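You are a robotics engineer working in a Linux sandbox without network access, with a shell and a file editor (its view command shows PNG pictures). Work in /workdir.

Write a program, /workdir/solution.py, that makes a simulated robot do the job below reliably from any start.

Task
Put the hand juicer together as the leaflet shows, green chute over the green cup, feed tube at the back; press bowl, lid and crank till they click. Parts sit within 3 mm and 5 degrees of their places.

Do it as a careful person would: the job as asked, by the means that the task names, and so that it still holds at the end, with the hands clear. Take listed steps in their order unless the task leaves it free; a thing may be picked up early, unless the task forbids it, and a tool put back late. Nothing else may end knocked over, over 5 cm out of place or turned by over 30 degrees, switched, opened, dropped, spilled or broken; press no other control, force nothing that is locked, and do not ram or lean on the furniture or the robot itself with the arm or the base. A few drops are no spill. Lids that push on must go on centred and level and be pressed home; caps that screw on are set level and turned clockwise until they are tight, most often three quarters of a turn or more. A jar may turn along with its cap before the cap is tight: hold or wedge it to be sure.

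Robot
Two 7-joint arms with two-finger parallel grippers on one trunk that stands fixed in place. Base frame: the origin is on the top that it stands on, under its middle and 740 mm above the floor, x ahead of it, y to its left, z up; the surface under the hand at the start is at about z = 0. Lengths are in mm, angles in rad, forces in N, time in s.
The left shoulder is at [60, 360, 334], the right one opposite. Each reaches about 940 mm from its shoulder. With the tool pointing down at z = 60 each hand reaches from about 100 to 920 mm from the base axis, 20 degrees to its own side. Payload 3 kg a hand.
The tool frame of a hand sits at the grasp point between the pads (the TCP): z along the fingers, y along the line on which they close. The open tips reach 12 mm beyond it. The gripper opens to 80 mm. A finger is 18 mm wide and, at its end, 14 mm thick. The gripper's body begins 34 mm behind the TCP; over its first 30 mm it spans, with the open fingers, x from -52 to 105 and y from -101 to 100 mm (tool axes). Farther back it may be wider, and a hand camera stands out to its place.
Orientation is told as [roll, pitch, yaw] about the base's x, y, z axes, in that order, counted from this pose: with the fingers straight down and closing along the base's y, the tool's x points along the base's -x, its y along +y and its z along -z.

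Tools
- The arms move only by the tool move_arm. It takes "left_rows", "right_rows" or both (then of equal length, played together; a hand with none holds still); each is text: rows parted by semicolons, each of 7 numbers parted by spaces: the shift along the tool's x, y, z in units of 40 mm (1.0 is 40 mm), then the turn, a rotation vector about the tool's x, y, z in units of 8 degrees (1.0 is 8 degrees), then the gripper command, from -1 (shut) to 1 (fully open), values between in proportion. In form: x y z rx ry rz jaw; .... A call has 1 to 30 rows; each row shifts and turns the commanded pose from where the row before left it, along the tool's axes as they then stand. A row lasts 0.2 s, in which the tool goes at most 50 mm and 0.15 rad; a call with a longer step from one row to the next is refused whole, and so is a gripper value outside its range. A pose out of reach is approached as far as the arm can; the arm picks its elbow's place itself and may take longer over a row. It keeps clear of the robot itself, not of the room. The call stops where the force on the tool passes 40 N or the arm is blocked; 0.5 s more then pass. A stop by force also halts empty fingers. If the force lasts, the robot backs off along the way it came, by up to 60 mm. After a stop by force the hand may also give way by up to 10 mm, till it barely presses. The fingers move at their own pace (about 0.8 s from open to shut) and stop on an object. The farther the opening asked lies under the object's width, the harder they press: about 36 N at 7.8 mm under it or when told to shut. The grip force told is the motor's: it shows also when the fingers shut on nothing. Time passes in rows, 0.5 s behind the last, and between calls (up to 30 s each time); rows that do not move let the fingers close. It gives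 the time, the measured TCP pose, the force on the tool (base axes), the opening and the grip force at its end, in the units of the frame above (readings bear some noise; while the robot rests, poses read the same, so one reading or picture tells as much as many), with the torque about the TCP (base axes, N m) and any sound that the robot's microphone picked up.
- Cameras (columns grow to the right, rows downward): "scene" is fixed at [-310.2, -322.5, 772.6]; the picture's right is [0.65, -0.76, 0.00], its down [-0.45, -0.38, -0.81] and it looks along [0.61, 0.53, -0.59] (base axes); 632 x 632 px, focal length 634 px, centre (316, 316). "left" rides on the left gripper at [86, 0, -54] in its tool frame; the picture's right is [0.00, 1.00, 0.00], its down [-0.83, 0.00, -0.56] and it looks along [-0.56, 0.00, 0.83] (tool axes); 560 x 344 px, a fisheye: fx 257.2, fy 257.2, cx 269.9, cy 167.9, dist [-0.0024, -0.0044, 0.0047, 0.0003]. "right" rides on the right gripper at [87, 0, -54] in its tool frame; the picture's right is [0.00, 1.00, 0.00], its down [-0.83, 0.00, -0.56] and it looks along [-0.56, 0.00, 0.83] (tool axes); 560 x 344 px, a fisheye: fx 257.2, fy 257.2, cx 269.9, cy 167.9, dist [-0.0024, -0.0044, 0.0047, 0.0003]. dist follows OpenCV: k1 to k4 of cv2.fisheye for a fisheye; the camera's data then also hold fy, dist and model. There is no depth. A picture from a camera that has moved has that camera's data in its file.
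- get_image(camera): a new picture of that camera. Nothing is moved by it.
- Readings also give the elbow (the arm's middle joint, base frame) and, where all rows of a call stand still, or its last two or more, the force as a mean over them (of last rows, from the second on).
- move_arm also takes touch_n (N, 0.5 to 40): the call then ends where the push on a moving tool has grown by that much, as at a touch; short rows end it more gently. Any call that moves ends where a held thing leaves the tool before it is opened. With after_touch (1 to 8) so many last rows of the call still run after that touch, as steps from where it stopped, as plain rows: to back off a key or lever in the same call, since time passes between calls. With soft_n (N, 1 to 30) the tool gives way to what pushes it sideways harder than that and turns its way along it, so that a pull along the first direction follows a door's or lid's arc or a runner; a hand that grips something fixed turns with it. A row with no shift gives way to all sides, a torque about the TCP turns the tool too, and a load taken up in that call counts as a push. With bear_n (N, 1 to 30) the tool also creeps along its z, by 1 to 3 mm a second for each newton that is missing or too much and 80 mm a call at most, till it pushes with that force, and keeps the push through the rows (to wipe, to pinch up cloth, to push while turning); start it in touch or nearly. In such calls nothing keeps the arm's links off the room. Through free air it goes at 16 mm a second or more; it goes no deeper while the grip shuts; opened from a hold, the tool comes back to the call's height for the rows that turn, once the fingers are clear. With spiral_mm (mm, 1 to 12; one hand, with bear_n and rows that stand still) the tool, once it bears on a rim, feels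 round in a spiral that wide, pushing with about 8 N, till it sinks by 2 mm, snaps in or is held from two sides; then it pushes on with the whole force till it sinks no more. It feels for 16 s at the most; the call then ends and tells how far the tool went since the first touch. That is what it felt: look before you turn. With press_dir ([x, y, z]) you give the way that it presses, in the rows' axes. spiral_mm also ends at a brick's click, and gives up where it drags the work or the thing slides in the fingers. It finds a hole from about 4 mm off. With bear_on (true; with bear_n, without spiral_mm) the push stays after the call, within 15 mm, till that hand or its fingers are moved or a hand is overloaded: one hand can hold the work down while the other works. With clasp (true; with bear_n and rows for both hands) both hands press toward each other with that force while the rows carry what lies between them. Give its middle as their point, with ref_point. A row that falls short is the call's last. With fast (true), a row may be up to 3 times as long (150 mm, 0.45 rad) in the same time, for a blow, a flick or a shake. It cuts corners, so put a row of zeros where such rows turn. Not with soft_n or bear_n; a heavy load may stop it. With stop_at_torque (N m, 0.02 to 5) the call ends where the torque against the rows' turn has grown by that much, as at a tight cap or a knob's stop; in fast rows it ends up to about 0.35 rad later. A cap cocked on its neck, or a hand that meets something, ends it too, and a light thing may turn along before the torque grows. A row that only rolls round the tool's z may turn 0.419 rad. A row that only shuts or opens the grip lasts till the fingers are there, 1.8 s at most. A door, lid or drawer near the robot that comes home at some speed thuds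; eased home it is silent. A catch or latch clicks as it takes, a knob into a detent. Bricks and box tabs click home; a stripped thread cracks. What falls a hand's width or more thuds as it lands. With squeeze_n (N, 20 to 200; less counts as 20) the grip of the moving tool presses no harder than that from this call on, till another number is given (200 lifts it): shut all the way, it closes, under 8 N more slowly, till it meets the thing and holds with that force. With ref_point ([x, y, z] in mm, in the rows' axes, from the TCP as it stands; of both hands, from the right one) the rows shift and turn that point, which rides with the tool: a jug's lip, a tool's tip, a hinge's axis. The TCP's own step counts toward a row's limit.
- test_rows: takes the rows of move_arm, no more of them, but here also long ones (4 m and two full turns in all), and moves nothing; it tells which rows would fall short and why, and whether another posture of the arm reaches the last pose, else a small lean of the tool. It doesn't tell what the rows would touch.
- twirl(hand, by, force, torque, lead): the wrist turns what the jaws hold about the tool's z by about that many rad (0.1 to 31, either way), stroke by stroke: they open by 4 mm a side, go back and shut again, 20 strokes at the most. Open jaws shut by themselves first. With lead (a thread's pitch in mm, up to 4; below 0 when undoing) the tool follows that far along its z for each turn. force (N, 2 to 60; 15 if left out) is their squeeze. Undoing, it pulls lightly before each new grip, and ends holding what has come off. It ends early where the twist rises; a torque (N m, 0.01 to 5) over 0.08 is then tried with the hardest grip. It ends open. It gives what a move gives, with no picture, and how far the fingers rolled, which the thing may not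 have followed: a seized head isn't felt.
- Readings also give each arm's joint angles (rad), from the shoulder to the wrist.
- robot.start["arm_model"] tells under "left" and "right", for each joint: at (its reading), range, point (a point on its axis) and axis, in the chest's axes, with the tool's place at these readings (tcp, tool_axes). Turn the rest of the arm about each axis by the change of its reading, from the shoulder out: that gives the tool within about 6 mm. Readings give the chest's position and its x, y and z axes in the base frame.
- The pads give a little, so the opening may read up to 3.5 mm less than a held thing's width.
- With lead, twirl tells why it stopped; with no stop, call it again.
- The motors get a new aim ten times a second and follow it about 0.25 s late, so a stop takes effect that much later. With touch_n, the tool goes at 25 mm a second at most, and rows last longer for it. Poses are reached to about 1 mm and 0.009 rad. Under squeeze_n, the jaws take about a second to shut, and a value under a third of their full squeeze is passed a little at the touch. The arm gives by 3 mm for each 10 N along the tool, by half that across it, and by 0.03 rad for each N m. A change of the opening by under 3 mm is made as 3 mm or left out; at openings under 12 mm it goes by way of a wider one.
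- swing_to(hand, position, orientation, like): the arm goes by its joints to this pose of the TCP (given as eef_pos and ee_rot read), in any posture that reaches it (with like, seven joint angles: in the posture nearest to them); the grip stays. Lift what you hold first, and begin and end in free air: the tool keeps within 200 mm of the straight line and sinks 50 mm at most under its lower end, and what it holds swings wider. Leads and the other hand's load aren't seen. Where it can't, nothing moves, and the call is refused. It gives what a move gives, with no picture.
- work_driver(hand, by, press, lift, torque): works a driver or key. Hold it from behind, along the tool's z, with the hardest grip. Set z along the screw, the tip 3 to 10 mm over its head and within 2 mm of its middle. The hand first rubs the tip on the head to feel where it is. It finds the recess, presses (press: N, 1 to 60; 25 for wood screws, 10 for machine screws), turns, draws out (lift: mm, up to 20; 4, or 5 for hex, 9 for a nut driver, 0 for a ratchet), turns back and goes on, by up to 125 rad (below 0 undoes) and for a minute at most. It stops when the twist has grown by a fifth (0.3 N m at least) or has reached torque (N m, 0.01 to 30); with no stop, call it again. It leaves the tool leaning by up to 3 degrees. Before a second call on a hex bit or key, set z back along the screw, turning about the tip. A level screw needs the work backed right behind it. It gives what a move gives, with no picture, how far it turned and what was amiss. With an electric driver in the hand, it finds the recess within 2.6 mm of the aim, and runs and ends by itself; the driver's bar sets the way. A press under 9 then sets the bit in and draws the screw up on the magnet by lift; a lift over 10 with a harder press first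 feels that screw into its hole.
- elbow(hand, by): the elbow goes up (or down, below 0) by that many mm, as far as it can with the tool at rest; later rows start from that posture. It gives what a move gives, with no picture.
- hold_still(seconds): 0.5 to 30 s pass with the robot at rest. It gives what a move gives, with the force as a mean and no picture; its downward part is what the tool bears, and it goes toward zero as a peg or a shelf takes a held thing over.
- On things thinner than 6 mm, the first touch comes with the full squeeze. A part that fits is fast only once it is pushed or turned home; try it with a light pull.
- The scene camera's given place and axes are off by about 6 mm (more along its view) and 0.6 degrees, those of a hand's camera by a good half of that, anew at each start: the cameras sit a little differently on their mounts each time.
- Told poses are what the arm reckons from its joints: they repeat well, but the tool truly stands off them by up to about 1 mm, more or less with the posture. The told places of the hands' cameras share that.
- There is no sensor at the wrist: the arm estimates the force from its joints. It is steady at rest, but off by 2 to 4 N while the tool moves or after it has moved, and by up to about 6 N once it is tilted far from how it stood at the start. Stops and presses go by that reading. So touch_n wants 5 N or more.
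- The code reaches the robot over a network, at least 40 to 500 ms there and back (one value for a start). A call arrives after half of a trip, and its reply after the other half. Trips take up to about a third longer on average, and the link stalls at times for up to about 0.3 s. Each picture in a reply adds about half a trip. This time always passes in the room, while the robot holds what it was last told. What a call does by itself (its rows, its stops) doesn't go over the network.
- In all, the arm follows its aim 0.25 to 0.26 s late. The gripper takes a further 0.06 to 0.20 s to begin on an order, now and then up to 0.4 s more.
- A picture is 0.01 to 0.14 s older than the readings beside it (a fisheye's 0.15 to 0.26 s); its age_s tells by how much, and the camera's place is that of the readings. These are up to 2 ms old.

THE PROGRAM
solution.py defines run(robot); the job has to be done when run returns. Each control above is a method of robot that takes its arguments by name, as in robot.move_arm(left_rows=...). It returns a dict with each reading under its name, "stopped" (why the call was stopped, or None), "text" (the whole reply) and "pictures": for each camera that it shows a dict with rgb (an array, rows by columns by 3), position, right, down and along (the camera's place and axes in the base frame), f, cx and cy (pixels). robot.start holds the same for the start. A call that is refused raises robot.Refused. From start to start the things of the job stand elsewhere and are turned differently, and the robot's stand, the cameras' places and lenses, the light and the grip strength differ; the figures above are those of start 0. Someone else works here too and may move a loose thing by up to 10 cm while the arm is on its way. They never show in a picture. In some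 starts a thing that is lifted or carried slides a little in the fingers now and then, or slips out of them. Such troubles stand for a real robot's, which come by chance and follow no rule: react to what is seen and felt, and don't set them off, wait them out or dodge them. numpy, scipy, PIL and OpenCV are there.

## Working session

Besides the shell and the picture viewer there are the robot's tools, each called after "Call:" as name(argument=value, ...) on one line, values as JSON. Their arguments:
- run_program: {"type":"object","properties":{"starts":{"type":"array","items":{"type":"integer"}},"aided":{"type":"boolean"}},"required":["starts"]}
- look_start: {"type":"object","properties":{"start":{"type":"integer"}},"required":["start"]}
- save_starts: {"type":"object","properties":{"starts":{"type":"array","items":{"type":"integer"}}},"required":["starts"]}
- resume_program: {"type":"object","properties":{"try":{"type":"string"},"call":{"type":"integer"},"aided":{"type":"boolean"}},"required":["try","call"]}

Start 0 reads:
clock: 0.0
left_eef_pos: [510.0, 436.5, 331.6]
left_ee_rot: [0.0, 0.0, -0.002]
left_ft_force: [0.0, 0.0, 0.0]
left_moment: [0.0, 0.0, 0.0]
left_width: 79.9
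left_grasp_force: 0.0
left_joint angles: [-0.14, -0.271, -0.026, 2.367, -0.009, 1.044, -0.164]
left_elbow: [54.9, 361.9, 661.0]
right_eef_pos: [571.8, 2.8, 271.7]
right_ee_rot: [0.0, 0.0, 0.0]
right_ft_force: [0.0, 0.0, 0.0]
right_moment: [0.0, 0.0, 0.0]
right_width: 79.9
right_grasp_force: 0.0
right_joint angles: [0.552, 0.293, 0.072, 1.838, -0.024, 1.011, 0.634]
right_elbow: [202.0, -266.1, 612.9]
chest position: [-0.1, 0.1, 334.0]
chest axes: [[1.0, 0.0, 0.0], [0.0, 1.0, 0.0], [0.0, 0.0, 1.0]]
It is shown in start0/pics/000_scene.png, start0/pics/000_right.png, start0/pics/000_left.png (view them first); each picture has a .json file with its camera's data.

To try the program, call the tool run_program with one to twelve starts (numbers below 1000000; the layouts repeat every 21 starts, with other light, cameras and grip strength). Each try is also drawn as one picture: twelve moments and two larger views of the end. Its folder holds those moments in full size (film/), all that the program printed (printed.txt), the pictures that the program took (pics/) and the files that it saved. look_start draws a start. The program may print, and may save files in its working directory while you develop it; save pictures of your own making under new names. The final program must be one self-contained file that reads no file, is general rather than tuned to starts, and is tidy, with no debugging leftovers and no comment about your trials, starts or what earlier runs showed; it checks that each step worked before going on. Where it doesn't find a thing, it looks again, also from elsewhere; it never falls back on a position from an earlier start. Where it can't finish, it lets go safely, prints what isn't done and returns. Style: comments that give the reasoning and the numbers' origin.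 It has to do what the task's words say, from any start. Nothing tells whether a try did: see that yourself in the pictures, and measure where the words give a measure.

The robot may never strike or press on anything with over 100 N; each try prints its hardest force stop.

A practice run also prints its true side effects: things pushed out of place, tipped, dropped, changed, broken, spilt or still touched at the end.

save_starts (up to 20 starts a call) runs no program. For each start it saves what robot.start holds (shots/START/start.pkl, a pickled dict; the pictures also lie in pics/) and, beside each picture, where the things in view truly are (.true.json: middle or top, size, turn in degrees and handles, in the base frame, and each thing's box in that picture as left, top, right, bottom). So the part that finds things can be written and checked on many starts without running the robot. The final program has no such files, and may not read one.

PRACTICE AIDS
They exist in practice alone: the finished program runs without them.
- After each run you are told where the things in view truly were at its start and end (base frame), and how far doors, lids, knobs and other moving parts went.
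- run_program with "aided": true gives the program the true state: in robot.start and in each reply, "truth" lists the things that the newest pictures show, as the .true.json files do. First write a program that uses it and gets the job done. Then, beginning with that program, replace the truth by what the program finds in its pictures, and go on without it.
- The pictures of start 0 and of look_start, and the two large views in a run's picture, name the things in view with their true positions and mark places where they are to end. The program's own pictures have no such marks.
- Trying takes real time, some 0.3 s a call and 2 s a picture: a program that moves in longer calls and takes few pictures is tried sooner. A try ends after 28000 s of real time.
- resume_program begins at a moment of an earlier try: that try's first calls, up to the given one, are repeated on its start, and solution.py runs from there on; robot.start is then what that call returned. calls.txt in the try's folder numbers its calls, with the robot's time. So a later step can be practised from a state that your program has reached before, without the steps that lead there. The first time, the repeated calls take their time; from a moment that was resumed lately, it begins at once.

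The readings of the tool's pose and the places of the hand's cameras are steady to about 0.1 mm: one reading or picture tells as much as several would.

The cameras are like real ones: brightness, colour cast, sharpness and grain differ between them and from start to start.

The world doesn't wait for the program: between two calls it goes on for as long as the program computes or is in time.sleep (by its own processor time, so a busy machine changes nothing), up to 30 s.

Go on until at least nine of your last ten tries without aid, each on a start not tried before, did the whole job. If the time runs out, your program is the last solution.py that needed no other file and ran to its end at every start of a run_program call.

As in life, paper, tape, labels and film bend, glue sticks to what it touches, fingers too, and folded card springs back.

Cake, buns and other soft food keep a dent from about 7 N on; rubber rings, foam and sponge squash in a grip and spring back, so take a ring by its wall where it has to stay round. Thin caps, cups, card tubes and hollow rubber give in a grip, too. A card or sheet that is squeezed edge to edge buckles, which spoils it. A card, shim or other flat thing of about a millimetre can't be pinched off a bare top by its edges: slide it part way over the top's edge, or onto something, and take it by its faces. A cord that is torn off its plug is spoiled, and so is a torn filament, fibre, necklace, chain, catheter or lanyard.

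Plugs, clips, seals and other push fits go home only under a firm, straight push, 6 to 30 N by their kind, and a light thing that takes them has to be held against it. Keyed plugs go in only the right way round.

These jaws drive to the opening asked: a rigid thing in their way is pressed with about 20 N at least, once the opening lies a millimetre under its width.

```bash
cd /workdir && ls -laR . | head -60 && cat start0/pics/*.json && nproc && free -g
```

```text
.:
total 16
drwxr-xr-x  4 agent agent 4096 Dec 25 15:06 .
drwxr-xr-x 22 root  root  4096 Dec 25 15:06 ..
drwxr-xr-x  2 agent agent 4096 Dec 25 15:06 pics
drwxr-xr-x  3 agent agent 4096 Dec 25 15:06 start0

./pics:
total 8
drwxr-xr-x 2 agent agent 4096 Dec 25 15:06 .
drwxr-xr-x 4 agent agent 4096 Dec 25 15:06 ..

./start0:
total 12
drwxr-xr-x 3 agent agent 4096 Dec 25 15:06 .
drwxr-xr-x 4 agent agent 4096 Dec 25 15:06 ..
drwxr-xr-x 2 agent agent 4096 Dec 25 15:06 pics

./start0/pics:
total 1280
drwxr-xr-x 2 agent agent   4096 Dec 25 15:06 .
drwxr-xr-x 3 agent agent   4096 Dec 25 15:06 ..
-rw-r--r-- 1 agent agent    266 Jan  1  1970 000_left.json
-rw-r--r-- 1 agent agent 332794 Jan  1  1970 000_left.png
-rw-r--r-- 1 agent agent    264 Jan  1  1970 000_right.json
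-rw-r--r-- 1 agent agent 307088 Jan  1  1970 000_right.png
-rw-r--r-- 1 agent agent    196 Jan  1  1970 000_scene.json
-rw-r--r-- 1 agent agent 644141 Jan  1  1970 000_scene.png
{"position": [422.3, 436.5, 386.1], "right": [0.0, 1.0, 0.0022], "down": [0.8272, -0.0012, 0.5618], "along": [0.5619, 0.0018, -0.8272], "f": 257.2, "cx": 269.9, "cy": 167.9, "fy": 257.2, "dist": [-0.0024, -0.0044, 0.0047, 0.0003], "model": "fisheye", "age_s": 0.197}{"position": [485.9, 3.0, 325.2], "right": [-0.0019, 1.0, 0.0028], "down": [0.8265, 0.0, 0.5629], "along": [0.5629, 0.0033, -0.8265], "f": 257.2, "cx": 269.9, "cy": 167.9, "fy": 257.2, "dist": [-0.0024, -0.0044, 0.0047, 0.0003], "model": "fisheye", "age_s": 0.249}{"position": [-310.2, -322.5, 772.6], "right": [0.654, -0.7565, 0.0], "down": [-0.4451, -0.3848, -0.8086], "along": [0.6117, 0.5288, -0.5884], "f": 633.7, "cx": 316.0, "cy": 316.0, "age_s": 0.036}2
               total        used        free      shared  buff/cache   available
Mem:               3           0           3           0           0           3
Swap:              0           0           0
```

View /workdir/start0/pics/000_scene.png

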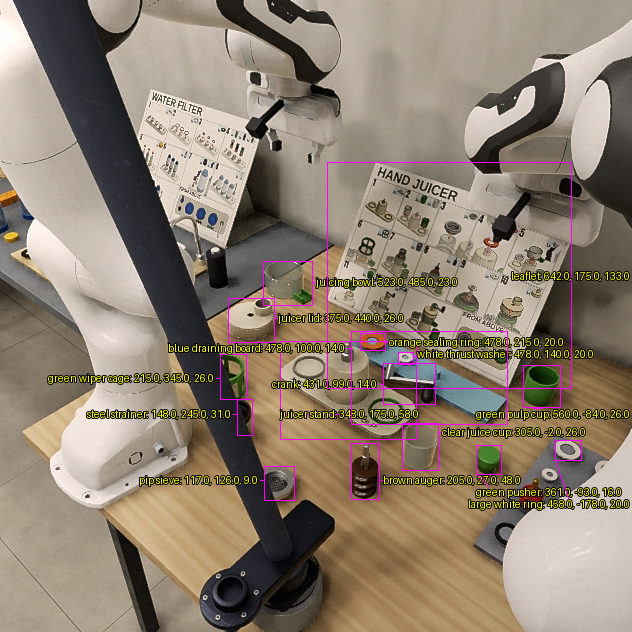

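View /workdir/start0/pics/000_right.png

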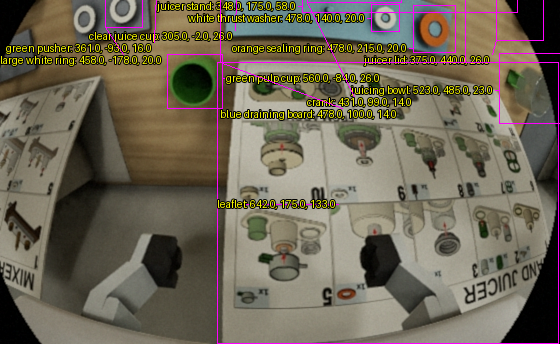

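View /workdir/start0/pics/000_left.png

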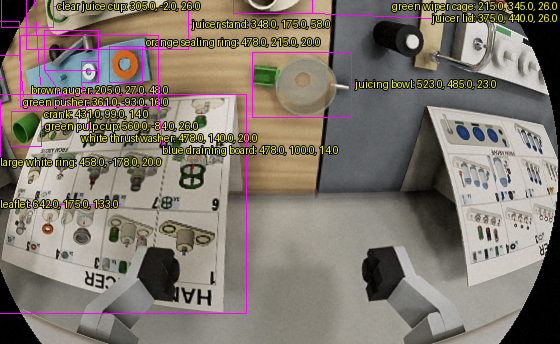

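Call:
save_starts(starts=[0,1,2,3,4,5,6,7,8,9,10,11,12,13,14,15,16,17,18,19])

```text
shots/0: start.pkl, pics/000_scene.true.json, pics/000_right.true.json, pics/000_left.true.json
shots/1: start.pkl, pics/000_scene.true.json, pics/000_right.true.json, pics/000_left.true.json
shots/2: start.pkl, pics/000_scene.true.json, pics/000_right.true.json, pics/000_left.true.json
shots/3: start.pkl, pics/000_scene.true.json, pics/000_right.true.json, pics/000_left.true.json
shots/4: start.pkl, pics/000_scene.true.json, pics/000_right.true.json, pics/000_left.true.json
shots/5: start.pkl, pics/000_scene.true.json, pics/000_right.true.json, pics/000_left.true.json
shots/6: start.pkl, pics/000_scene.true.json, pics/000_right.true.json, pics/000_left.true.json
shots/7: start.pkl, pics/000_scene.true.json, pics/000_right.true.json, pics/000_left.true.json
shots/8: start.pkl, pics/000_scene.true.json, pics/000_right.true.json, pics/000_left.true.json
shots/9: start.pkl, pics/000_scene.true.json, pics/000_right.true.json, pics/000_left.true.json
shots/10: start.pkl, pics/000_scene.true.json, pics/000_right.true.json, pics/000_left.true.json
shots/11: start.pkl, pics/000_scene.true.json, pics/000_right.true.json, pics/000_left.true.json
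shots/12: start.pkl, pics/000_scene.true.json, pics/000_right.true.json, pics/000_left.true.json
shots/13: start.pkl, pics/000_scene.true.json, pics/000_right.true.json, pics/000_left.true.json
shots/14: start.pkl, pics/000_scene.true.json, pics/000_right.true.json, pics/000_left.true.json
shots/15: start.pkl, pics/000_scene.true.json, pics/000_right.true.json, pics/000_left.true.json
shots/16: start.pkl, pics/000_scene.true.json, pics/000_right.true.json, pics/000_left.true.json
shots/17: start.pkl, pics/000_scene.true.json, pics/000_right.true.json, pics/000_left.true.json
shots/18: start.pkl, pics/000_scene.true.json, pics/000_right.true.json, pics/000_left.true.json
shots/19: start.pkl, pics/000_scene.true.json, pics/000_right.true.json, pics/000_left.true.json
```

```bash
cd /workdir && ls shots/0 shots/0/pics && cat shots/0/pics/000_scene.true.json && python3 -c "
import pickle
s=pickle.load(open('shots/0/start.pkl','rb'))
for k,v in s.items():
    if k!='pictures': print(k,':',v)
print(s['pictures'].keys())
for k,v in s['pictures'].items():
    print(k,{a:(b if a!='rgb' else b.shape) for a,b in v.items()})
"; python3 --version; pip list 2>/dev/null
```

```text
shots/0:
pics
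start.pkl

shots/0/pics:
000_left.json
000_left.png
000_left.true.json
000_right.json
000_right.png
000_right.true.json
000_scene.json
000_scene.png
000_scene.true.json
{"time_s": 0.0, "things": [{"name": "juicer stand", "centre": [348.0, 175.0, 58.0], "size": [250.0, 104.0, 116.0], "yaw": -90.0, "tilt": 0, "foot_top_z": [0.0, 116.0], "box": [280, 341, 416, 439]}, {"name": "clear juice cup", "centre": [305.0, -2.0, 26.0], "size": [54.0, 53.0, 52.0], "yaw": -87.0, "tilt": 0, "foot_top_z": [0.0, 52.0], "box": [402, 423, 438, 470]}, {"name": "green pulp cup", "centre": [560.0, -84.0, 26.0], "size": [54.0, 53.0, 52.0], "yaw": -16.0, "tilt": 0, "foot_top_z": [0.0, 52.0], "box": [523, 365, 560, 407]}, {"name": "pip sieve", "centre": [117.0, 126.0, 9.0], "size": [57.0, 56.0, 18.0], "yaw": 28.0, "tilt": 0, "foot_top_z": [0.0, 18.0], "box": [264, 466, 294, 500]}, {"name": "orange sealing ring", "centre": [478.0, 215.0, 20.0], "size": [48.0, 46.0, 4.0], "yaw": -90.0, "tilt": 0, "foot_top_z": [18.0, 22.0], "box": [360, 333, 385, 350]}, {"name": "green wiper cage", "centre": [215.0, 345.0, 26.0], "size": [76.0, 74.0, 52.0], "yaw": 159.0, "tilt": 0, "foot_top_z": [0.0, 52.0], "box": [220, 354, 246, 399]}, {"name": "steel strainer", "centre": [148.0, 245.0, 31.0], "size": [58.0, 57.0, 62.0], "yaw": 5.0, "tilt": 0, "foot_top_z": [0.0, 62.0], "box": [237, 399, 252, 435]}, {"name": "brown auger", "centre": [205.0, 27.0, 48.0], "size": [39.0, 39.0, 95.0], "yaw": 101.0, "tilt": 0, "foot_top_z": [0.0, 95.0], "box": [351, 443, 379, 499]}, {"name": "white thrust washer", "centre": [478.0, 140.0, 20.0], "size": [28.0, 28.0, 4.0], "yaw": -90.0, "tilt": 0, "foot_top_z": [18.0, 23.0], "box": [398, 352, 413, 364]}, {"name": "green pusher", "centre": [361.0, -93.0, 16.0], "size": [36.0, 36.0, 32.0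], "yaw": -68.0, "tilt": 0, "foot_top_z": [0.0, 32.0], "box": [476, 445, 501, 474]}, {"name": "juicing bowl", "centre": [523.0, 485.0, 23.0], "size": [144.0, 84.0, 46.0], "yaw": -97.0, "tilt": 0, "foot_top_z": [0.0, 46.0], "box": [263, 261, 312, 305]}, {"name": "juicer lid", "centre": [375.0, 440.0, 26.0], "size": [92.0, 92.0, 52.0], "yaw": -115.0, "tilt": 0, "foot_top_z": [0.0, 52.0], "box": [228, 298, 274, 342]}, {"name": "crank", "centre": [431.0, 99.0, 14.0], "size": [95.0, 22.0, 63.0], "yaw": -70.0, "tilt": 113, "foot_top_z": [-17.0, 45.0], "box": [383, 363, 435, 404]}, {"name": "leaflet", "centre": [642.0, 175.0, 133.0], "size": [420.0, 193.0, 265.0], "yaw": -90.0, "tilt": 0, "foot_top_z": [0.0, 265.0], "box": [327, 162, 571, 388]}, {"name": "blue draining board", "centre": [478.0, 100.0, 14.0], "size": [300.0, 70.0, 28.0], "yaw": -90.0, "tilt": 0, "foot_top_z": [0.0, 28.0], "box": [351, 331, 507, 424]}, {"name": "large white ring", "centre": [458.0, -178.0, 20.0], "size": [38.0, 36.0, 4.0], "yaw": -90.0, "tilt": 0, "foot_top_z": [18.0, 22.0], "box": [555, 440, 581, 460]}]}stopped : None
text : clock: 0.0
left_eef_pos: [510.0, 436.5, 331.6]
left_ee_rot: [0.0, 0.0, -0.002]
left_ft_force: [0.0, 0.0, 0.0]
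left_moment: [0.0, 0.0, 0.0]
left_width: 79.9
left_grasp_force: 0.0
left_joint angles: [-0.14, -0.271, -0.026, 2.367, -0.009, 1.044, -0.164]
left_elbow: [54.9, 361.9, 661.0]
right_eef_pos: [571.8, 2.8, 271.7]
right_ee_rot: [0.0, 0.0, 0.0]
right_ft_force: [0.0, 0.0, 0.0]
right_moment: [0.0, 0.0, 0.0]
right_width: 79.9
right_grasp_force: 0.0
right_joint angles: [0.552, 0.293, 0.072, 1.838, -0.024, 1.011, 0.634]
right_elbow: [202.0, -266.1, 612.9]
chest position: [-0.1, 0.1, 334.0]
chest axes: [[1.0, 0.0, 0.0], [0.0, 1.0, 0.0], [0.0, 0.0, 1.0]]
clock : 0.0
left_eef_pos : [510.0, 436.5, 331.6]
left_ee_rot : [0.0, 0.0, -0.002]
left_ft_force : [0.0, 0.0, 0.0]
left_moment : [0.0, 0.0, 0.0]
left_width : 79.9
left_grasp_force : 0.0
left_joint angles : [-0.14, -0.271, -0.026, 2.367, -0.009, 1.044, -0.164]
left_elbow : [54.9, 361.9, 661.0]
right_eef_pos : [571.8, 2.8, 271.7]
right_ee_rot : [0.0, 0.0, 0.0]
right_ft_force : [0.0, 0.0, 0.0]
right_moment : [0.0, 0.0, 0.0]
right_width : 79.9
right_grasp_force : 0.0
right_joint angles : [0.552, 0.293, 0.072, 1.838, -0.024, 1.011, 0.634]
right_elbow : [202.0, -266.1, 612.9]
chest position : [-0.1, 0.1, 334.0]
chest axes : [[1.0, 0.0, 0.0], [0.0, 1.0, 0.0], [0.0, 0.0, 1.0]]
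arm_model : {'left': {'at': [-0.13998, -0.26965, -0.0267, 2.36754, -0.0082, 1.04458, -0.16424], 'range': [[-2.86234, 2.86234], [-1.72788, 1.72788], [-2.86234, 2.86234], [0.10472, 3.03687], [-2.86234, 2.86234], [-0.57596, 3.12414], [-3.64774, 2.07694]], 'point': [[60.0, 360.0, 0.0], [60.0, 360.0, 0.0], [-23.4, 348.2, 304.6], [55.0, 361.5, 326.6], [423.4, 422.3, 204.8], [423.4, 422.3, 204.8], [510.2, 436.5, 97.7]], 'axis': [[0.0, 0.0, -1.0], [-0.1396, 0.9902, 0.0], [0.2639, 0.0372, -0.9638], [-0.1651, 0.9863, -0.0071], [-0.853, -0.1391, 0.503], [-0.161, 0.987, 0.0], [0.0008, 0.0001, 1.0]], 'slides': [False, False, False, False, False, False, False], 'tcp': [510.1, 436.4, -2.3], 'tool_axes': [[-1.0, 0.0025, 0.0008], [0.0025, 1.0, -0.0001], [-0.0008, -0.0001, -1.0]]}, 'right': {'at': [0.5517, 0.29304, 0.07086, 1.83853, -0.02409, 1.0102, 0.63286], 'range': [[-2.86234, 2.86234], [-1.72788, 1.72788], [-2.86234, 2.86234], [0.10472, 3.03687], [-2.86234, 2.86234], [-0.57596, 3.12414], [-3.64774, 2.07694]], 'point': [[60.0, -360.0, 0.0], [60.0, -360.0, 0.0], [137.8, -312.2, 302.6], [201.8, -265.9, 278.8], [500.8, -49.3, 144.7], [500.8, -49.3, 144.7], [571.8, 2.7, 37.7]], 'axis': [[0.0, 0.0, 1.0], [-0.5241, 0.8517, 0.0], [0.2461, 0.1514, 0.9574], [-0.5805, 0.814, 0.0204], [0.6835, 0.5007, -0.5312], [-0.5909, 0.8067, 0.0001], [0.0004, 0.0004, -1.0]], 'slides': [False, False, False, False, False, False, False], 'tcp': [571.8, 2.7, -62.3], 'tool_axes': [[-1.0, 0.0007, -0.0004], [0.0007, 1.0, 0.0004], [0.0004, 0.0004, -1.0]]}}
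dict_keys(['scene', 'right', 'left'])
scene {'position': array([-310.2, -322.5,  772.6]), 'right': array([ 0.654 , -0.7565,  0.    ]), 'down': array([-0.4451, -0.3848, -0.8086]), 'along': array([ 0.6117,  0.5288, -0.5884]), 'f': 633.7, 'cx': 316.0, 'cy': 316.0, 'age_s': 0.036, 'rgb': (632, 632, 3)}
right {'position': array([485.9,   3. , 325.2]), 'right': array([-0.0019,  1.    ,  0.0028]), 'down': array([0.8265, 0.    , 0.5629]), 'along': array([ 0.5629,  0.0033, -0.8265]), 'f': 257.2, 'cx': 269.9, 'cy': 167.9, 'fy': 257.2, 'dist': array([-0.0024, -0.0044,  0.0047,  0.0003]), 'model': 'fisheye', 'age_s': 0.249, 'rgb': (344, 560, 3)}
left {'position': array([422.3, 436.5, 386.1]), 'right': array([0.    , 1.    , 0.0022]), 'down': array([ 0.8272, -0.0012,  0.5618]), 'along': array([ 0.5619,  0.0018, -0.8272]), 'f': 257.2, 'cx': 269.9, 'cy': 167.9, 'fy': 257.2, 'dist': array([-0.0024, -0.0044,  0.0047,  0.0003]), 'model': 'fisheye', 'age_s': 0.197, 'rgb': (344, 560, 3)}
Python 3.13.15
```

Call:
save_starts(starts=[20,21,22])

```text
shots/20: start.pkl, pics/000_scene.true.json, pics/000_right.true.json, pics/000_left.true.json
shots/21: start.pkl, pics/000_scene.true.json, pics/000_right.true.json, pics/000_left.true.json
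shots/22: start.pkl, pics/000_scene.true.json, pics/000_right.true.json, pics/000_left.true.json
```

```bash
cd /workdir && python3 -c "
import numpy, scipy, cv2, PIL
print(numpy.__version__, scipy.__version__, cv2.__version__, PIL.__version__)
try:
    import matplotlib; print(matplotlib.__version__)
except Exception as e: print(e)
try:
    import torch; print(torch.__version__)
except Exception as e: print(e)
try:
    import sklearn; print(sklearn.__version__)
except Exception as e: print(e)
"; which gcc g++ cc; mkdir -p tmp; python3 -c "
from PIL import Image
im=Image.open('shots/0/pics/000_scene.png')
im.crop((200,150,632,520)).resize((1728,1480),Image.LANCZOS).save('tmp/a.png')
import pickle, numpy as np
ims=[pickle.load(open(f'shots/{i}/start.pkl','rb'))['pictures']['scene']['rgb'] for i in range(21)]
for k in range(4):
    sub=ims[k*6:k*6+6]
    while len(sub)<6: sub.append(np.zeros_like(ims[0]))
    Image.fromarray(np.vstack([np.hstack(sub[:3]),np.hstack(sub[3:])])).save(f'tmp/m{k}.png')
"
```

```text
2.3.5 1.16.1 4.12.0 12.3.0
No module named 'matplotlib'
No module named 'torch'
No module named 'sklearn'which: no gcc in (/usr/local/sbin:/usr/local/bin:/usr/sbin:/usr/bin:/sbin:/bin)
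which: no g++ in (/usr/local/sbin:/usr/local/bin:/usr/sbin:/usr/bin:/sbin:/bin)
which: no cc in (/usr/local/sbin:/usr/local/bin:/usr/sbin:/usr/bin:/sbin:/bin)
```

View /workdir/tmp/a.png

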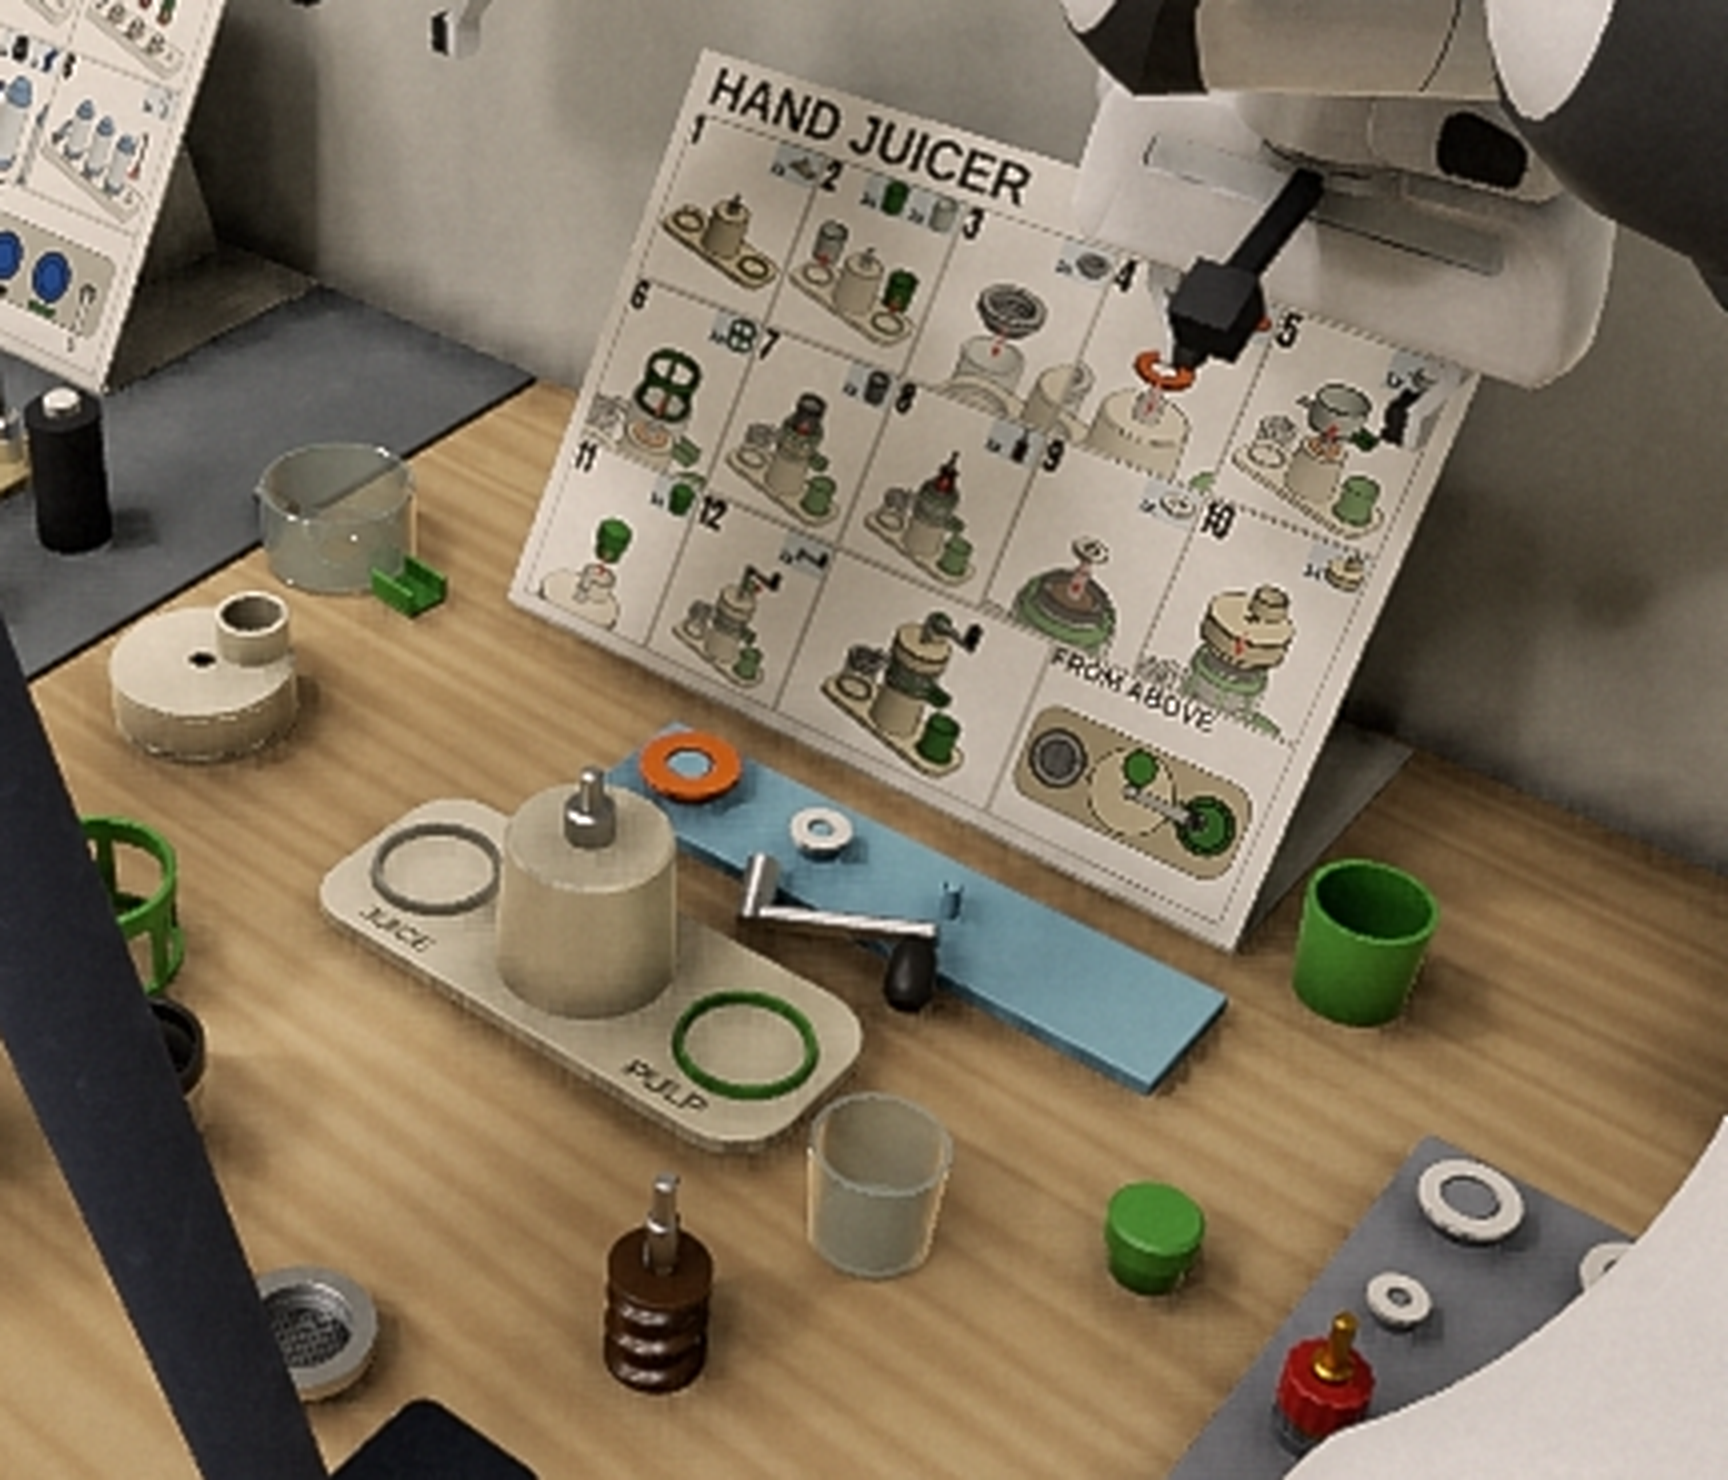

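View /workdir/tmp/m0.png

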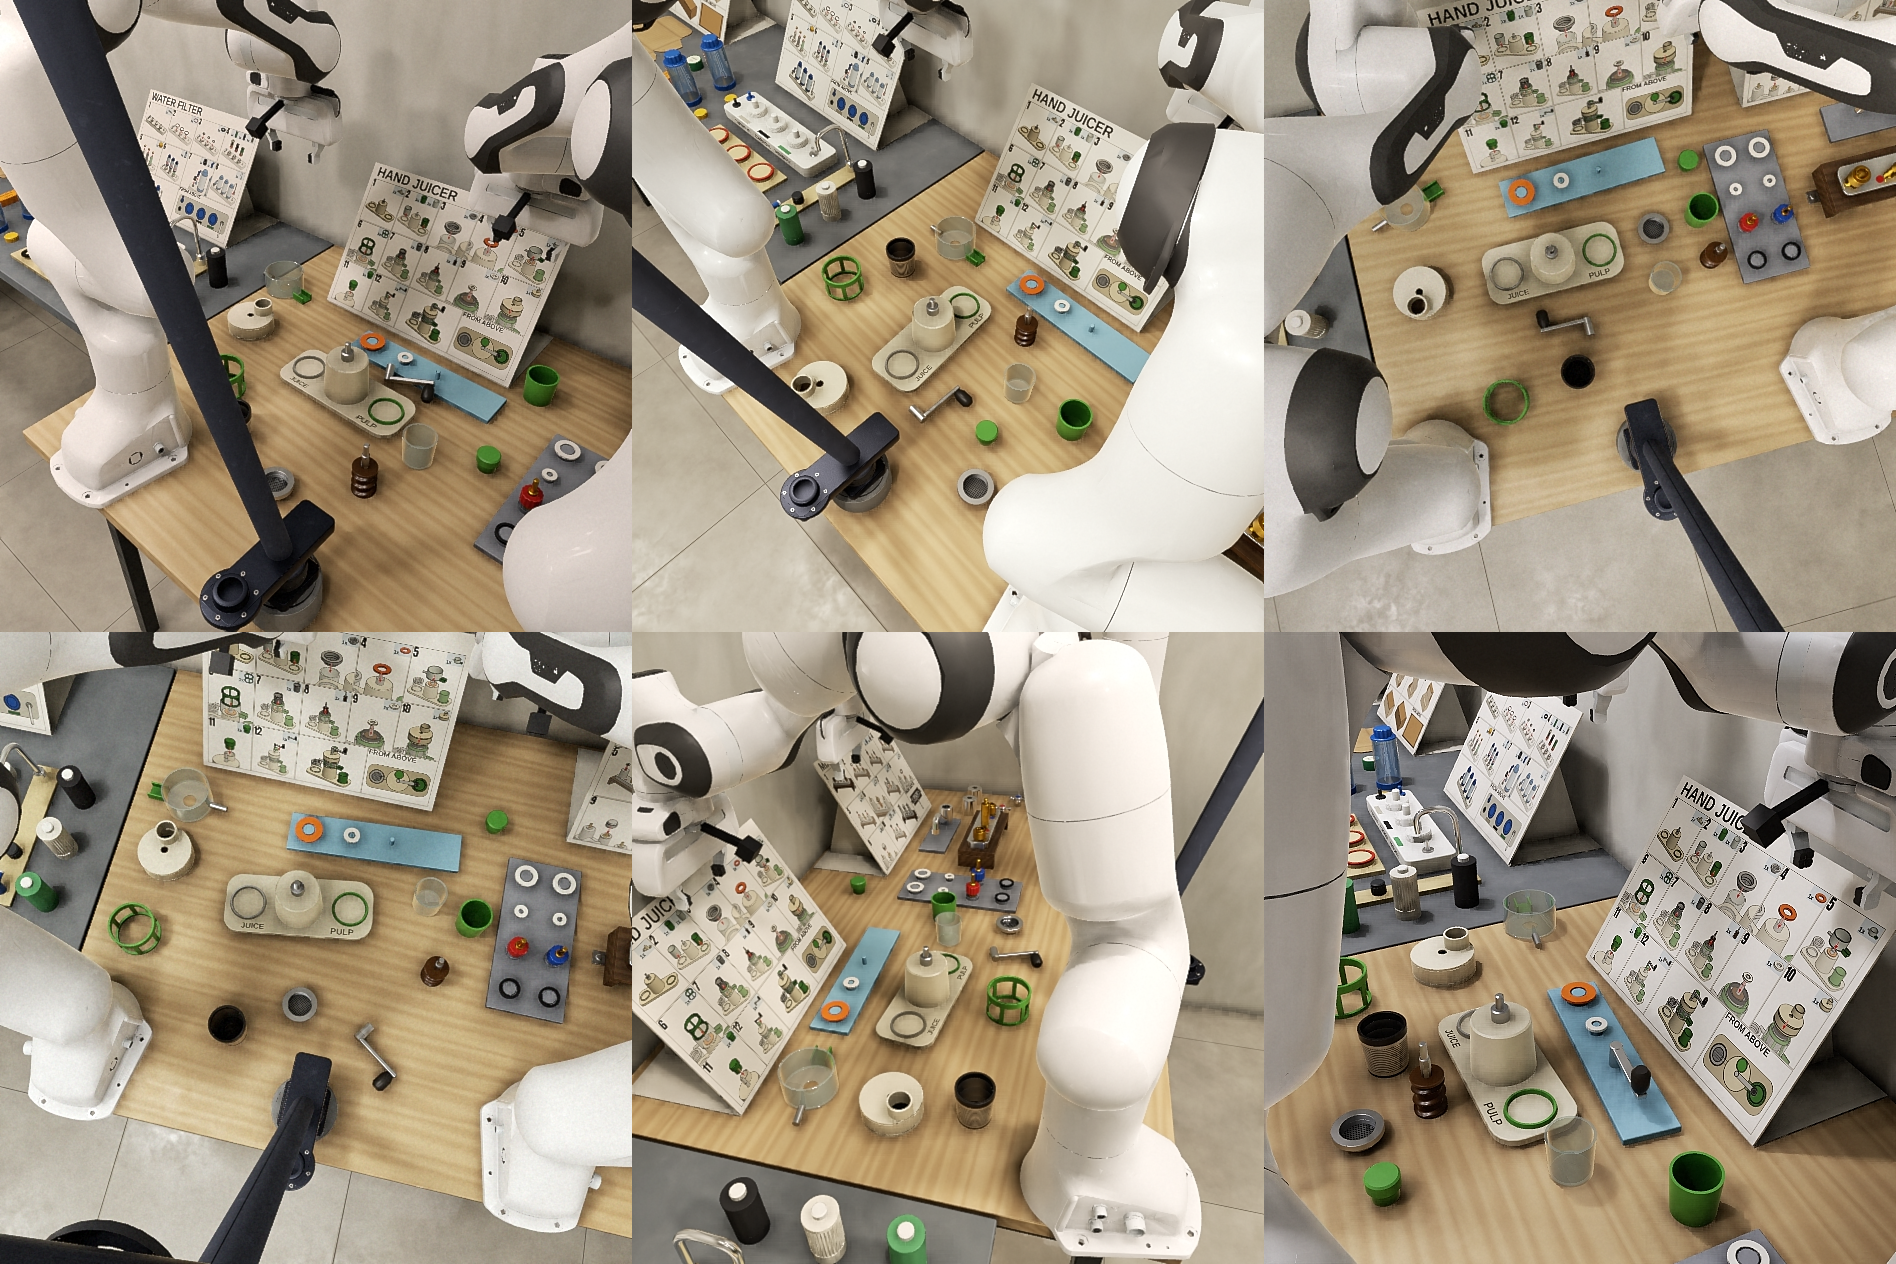

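```bash
cd /workdir && cat > tmp/tab.py <<'E'
import json,pickle,collections
T=collections.defaultdict(dict)
for i in range(23):
    for c in ['scene','left','right']:
        for t in json.load(open(f'shots/{i}/pics/000_{c}.true.json'))['things']:
            T[t['name']][i]=t
for n,d in T.items():
    print('==',n)
    if len(d)<5: print(list(d)); 
    for i,t in d.items():
        print('  ',i,[int(v) for v in t['centre']],[int(v) for v in t['size']],t['yaw'],t['tilt'],t['foot_top_z'],{k:v for k,v in t.items() if k not in('name','centre','size','yaw','tilt','foot_top_z','box')} or '')
E
python3 tmp/tab.py > tmp/tab.txt; grep == tmp/tab.txt; grep -A23 -E '== (juicer stand|crank|leaflet|blue dr)' tmp/tab.txt
```

```text
== juicer stand
== clear juice cup
== green pulp cup
== pip sieve
== orange sealing ring
== green wiper cage
== steel strainer
== brown auger
== white thrust washer
== green pusher
== juicing bowl
== juicer lid
== crank
== leaflet
== blue draining board
== large white ring
== black cartridge
== swan-neck spout
== white cartridge
== swivel spout
== small white ring
== juicer stand
   0 [348, 175, 58] [250, 104, 116] -90.0 0 [0.0, 116.0] 
   1 [273, 116, 58] [250, 104, 116] 5.0 0 [0.0, 116.0] 
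   2 [348, 75, 58] [250, 104, 116] -90.0 0 [0.0, 116.0] 
   3 [324, 86, 58] [250, 104, 116] -81.0 0 [0.0, 116.0] 
   4 [340, 56, 58] [250, 104, 116] -97.0 0 [0.0, 116.0] 
   5 [351, 78, 58] [250, 104, 116] -89.0 0 [0.0, 116.0] 
   6 [287, 402, 58] [250, 104, 116] -18.0 0 [0.0, 116.0] 
   7 [358, 97, 58] [250, 104, 116] -91.0 0 [0.0, 116.0] 
   8 [363, 117, 58] [250, 104, 116] -95.0 0 [0.0, 116.0] 
   9 [319, 65, 58] [250, 104, 116] -89.0 0 [0.0, 116.0] 
   10 [331, 315, 58] [250, 104, 116] -100.0 0 [0.0, 116.0] 
   11 [355, 69, 58] [250, 104, 116] -89.0 0 [0.0, 116.0] 
   12 [369, 132, 58] [250, 104, 116] -90.0 0 [0.0, 116.0] 
   13 [236, 132, 58] [250, 104, 116] 6.0 0 [0.0, 116.0] 
   14 [349, 104, 58] [250, 104, 116] -90.0 0 [0.0, 116.0] 
   15 [347, 74, 58] [250, 104, 116] -92.0 0 [0.0, 116.0] 
   16 [282, 30, 58] [250, 104, 116] 8.0 0 [0.0, 116.0] 
   17 [347, 112, 58] [250, 104, 116] -95.0 0 [0.0, 116.0] 
   18 [336, 68, 58] [250, 104, 116] -89.0 0 [0.0, 116.0] 
   19 [358, 202, 58] [250, 104, 116] -90.0 0 [0.0, 116.0] 
   20 [298, 135, 58] [250, 104, 116] -6.0 0 [0.0, 116.0] 
   21 [348, 175, 58] [250, 104, 116] -90.0 0 [0.0, 116.0] 
   22 [273, 116, 58] [250, 104, 116] 5.0 0 [0.0, 116.0] 
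--
== crank
   0 [431, 99, 14] [95, 22, 63] -70.0 113 [-17.0, 45.0] 
   1 [181, 2, 9] [95, 22, 63] -2.0 90 [-3.0, 22.0] 
   2 [237, 82, 9] [95, 22, 63] 89.0 90 [-3.0, 22.0] 
   3 [103, -88, 9] [95, 22, 63] -125.0 90 [-3.0, 22.0] 
   4 [200, -86, 9] [95, 22, 63] -161.0 90 [-3.0, 22.0] 
   5 [470, -18, 39] [95, 22, 63] -97.0 4 [4.0, 74.0] 
   6 [486, 227, 39] [95, 22, 63] -92.0 4 [4.0, 74.0] 
   7 [239, 122, 9] [95, 22, 63] 88.0 90 [-3.0, 22.0] 
   8 [478, -71, 39] [95, 22, 63] -90.0 4 [4.0, 74.0] 
   9 [465, 12, 18] [95, 22, 63] -3.0 90 [3.0, 33.0] 
   10 [464, 141, 39] [95, 22, 63] -88.0 4 [4.0, 74.0] 
   11 [229, 95, 9] [95, 22, 63] 102.0 90 [-3.0, 22.0] 
   12 [471, -156, 16] [95, 22, 63] -8.0 99 [-1.0, 32.0] 
   13 [524, -2, 17] [95, 22, 63] 96.0 97 [2.0, 32.0] 
   14 [456, -194, 9] [95, 22, 63] 148.0 90 [-3.0, 22.0] 
   15 [473, -64, 39] [95, 22, 63] -89.0 4 [4.0, 74.0] 
   16 [470, -136, 39] [95, 22, 63] -93.0 4 [4.0, 74.0] 
   17 [376, -189, 9] [95, 22, 63] 34.0 90 [-3.0, 22.0] 
   18 [478, -43, 25] [95, 22, 63] -13.0 11 [-16.0, 65.0] 
   19 [157, -106, 9] [95, 22, 63] 144.0 90 [-3.0, 22.0] 
   20 [164, 4, 9] [95, 22, 63] -171.0 90 [-3.0, 22.0] 
   21 [431, 99, 14] [95, 22, 63] -70.0 113 [-17.0, 45.0] 
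   22 [181, 2, 9] [95, 22, 63] -2.0 90 [-3.0, 22.0] 
== leaflet
   0 [642, 175, 133] [420, 193, 265] -90.0 0 [0.0, 265.0] 
   1 [643, 64, 133] [420, 193, 265] -90.0 0 [0.0, 265.0] 
   2 [648, -32, 133] [420, 193, 265] -89.0 0 [0.0, 265.0] 
   3 [649, 108, 133] [420, 193, 265] -90.0 0 [0.0, 265.0] 
   4 [642, -550, 133] [420, 193, 265] -90.0 0 [0.0, 265.0] 
   5 [647, 57, 133] [420, 193, 265] -89.0 0 [0.0, 265.0] 
   7 [641, 63, 133] [420, 193, 265] -92.0 0 [0.0, 265.0] 
   8 [643, 53, 133] [420, 193, 265] -91.0 0 [0.0, 265.0] 
   9 [642, -550, 133] [420, 193, 265] -90.0 0 [0.0, 265.0] 
   10 [639, 265, 133] [420, 193, 265] -90.0 0 [0.0, 265.0] 
   11 [651, 137, 133] [420, 193, 265] -90.0 0 [0.0, 265.0] 
   13 [647, 101, 133] [420, 193, 265] -90.0 0 [0.0, 265.0] 
   14 [632, 73, 133] [420, 193, 265] -90.0 0 [0.0, 265.0] 
   15 [637, 81, 133] [420, 193, 265] -92.0 0 [0.0, 265.0] 
   16 [642, -550, 133] [420, 193, 265] -90.0 0 [0.0, 265.0] 
   17 [642, 79, 133] [420, 193, 265] -90.0 0 [0.0, 265.0] 
   18 [642, -550, 133] [420, 193, 265] -90.0 0 [0.0, 265.0] 
   19 [641, 107, 133] [420, 193, 265] -93.0 0 [0.0, 265.0] 
   21 [642, 175, 133] [420, 193, 265] -90.0 0 [0.0, 265.0] 
   22 [643, 64, 133] [420, 193, 265] -90.0 0 [0.0, 265.0] 
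== blue draining board
[0, 5, 11, 22]
   0 [478, 100, 14] [300, 70, 28] -90.0 0 [0.0, 28.0] 
   5 [478, 53, 14] [300, 70, 28] -97.0 0 [0.0, 28.0] 
   11 [484, 28, 14] [300, 70, 28] -89.0 0 [0.0, 28.0] 
   22 [485, -53, 14] [300, 70, 28] -90.0 0 [0.0, 28.0] 
== large white ring
   0 [458, -178, 20] [38, 36, 4] -90.0 0 [18.0, 22.0] 
   2 [458, -342, 20] [38, 36, 4] -90.0 0 [18.0, 22.0] 
   3 [458, -342, 20] [38, 36, 4] -90.0 0 [18.0, 22.0] 
   4 [458, -342, 20] [38, 36, 4] -90.0 0 [18.0, 22.0] 
   5 [458, -278, 20] [38, 36, 4] -90.0 0 [18.0, 22.0] 
   6 [458, 22, 20] [38, 36, 4] -90.0 0 [18.0, 22.0] 
   7 [458, -278, 20] [38, 36, 4] -90.0 0 [18.0, 22.0] 
   8 [458, -342, 20] [38, 36, 4] -90.0 0 [18.0, 22.0] 
   9 [458, -342, 20] [38, 36, 4] -90.0 0 [18.0, 22.0] 
   11 [458, -278, 20] [38, 36, 4] -90.0 0 [18.0, 22.0] 
   12 [458, -278, 20] [38, 36, 4] -90.0 0 [18.0, 22.0] 
   13 [458, -342, 20] [38, 36, 4] -90.0 0 [18.0, 22.0] 
   14 [458, -278, 20] [38, 36, 4] -90.0 0 [18.0, 22.0] 
   15 [458, -278, 20] [38, 36, 4] -90.0 0 [18.0, 22.0] 
   16 [458, -342, 20] [38, 36, 4] -90.0 0 [18.0, 22.0] 
   17 [458, -342, 20] [38, 36, 4] -90.0 0 [18.0, 22.0] 
   18 [458, -342, 20] [38, 36, 4] -90.0 0 [18.0, 22.0] 
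```

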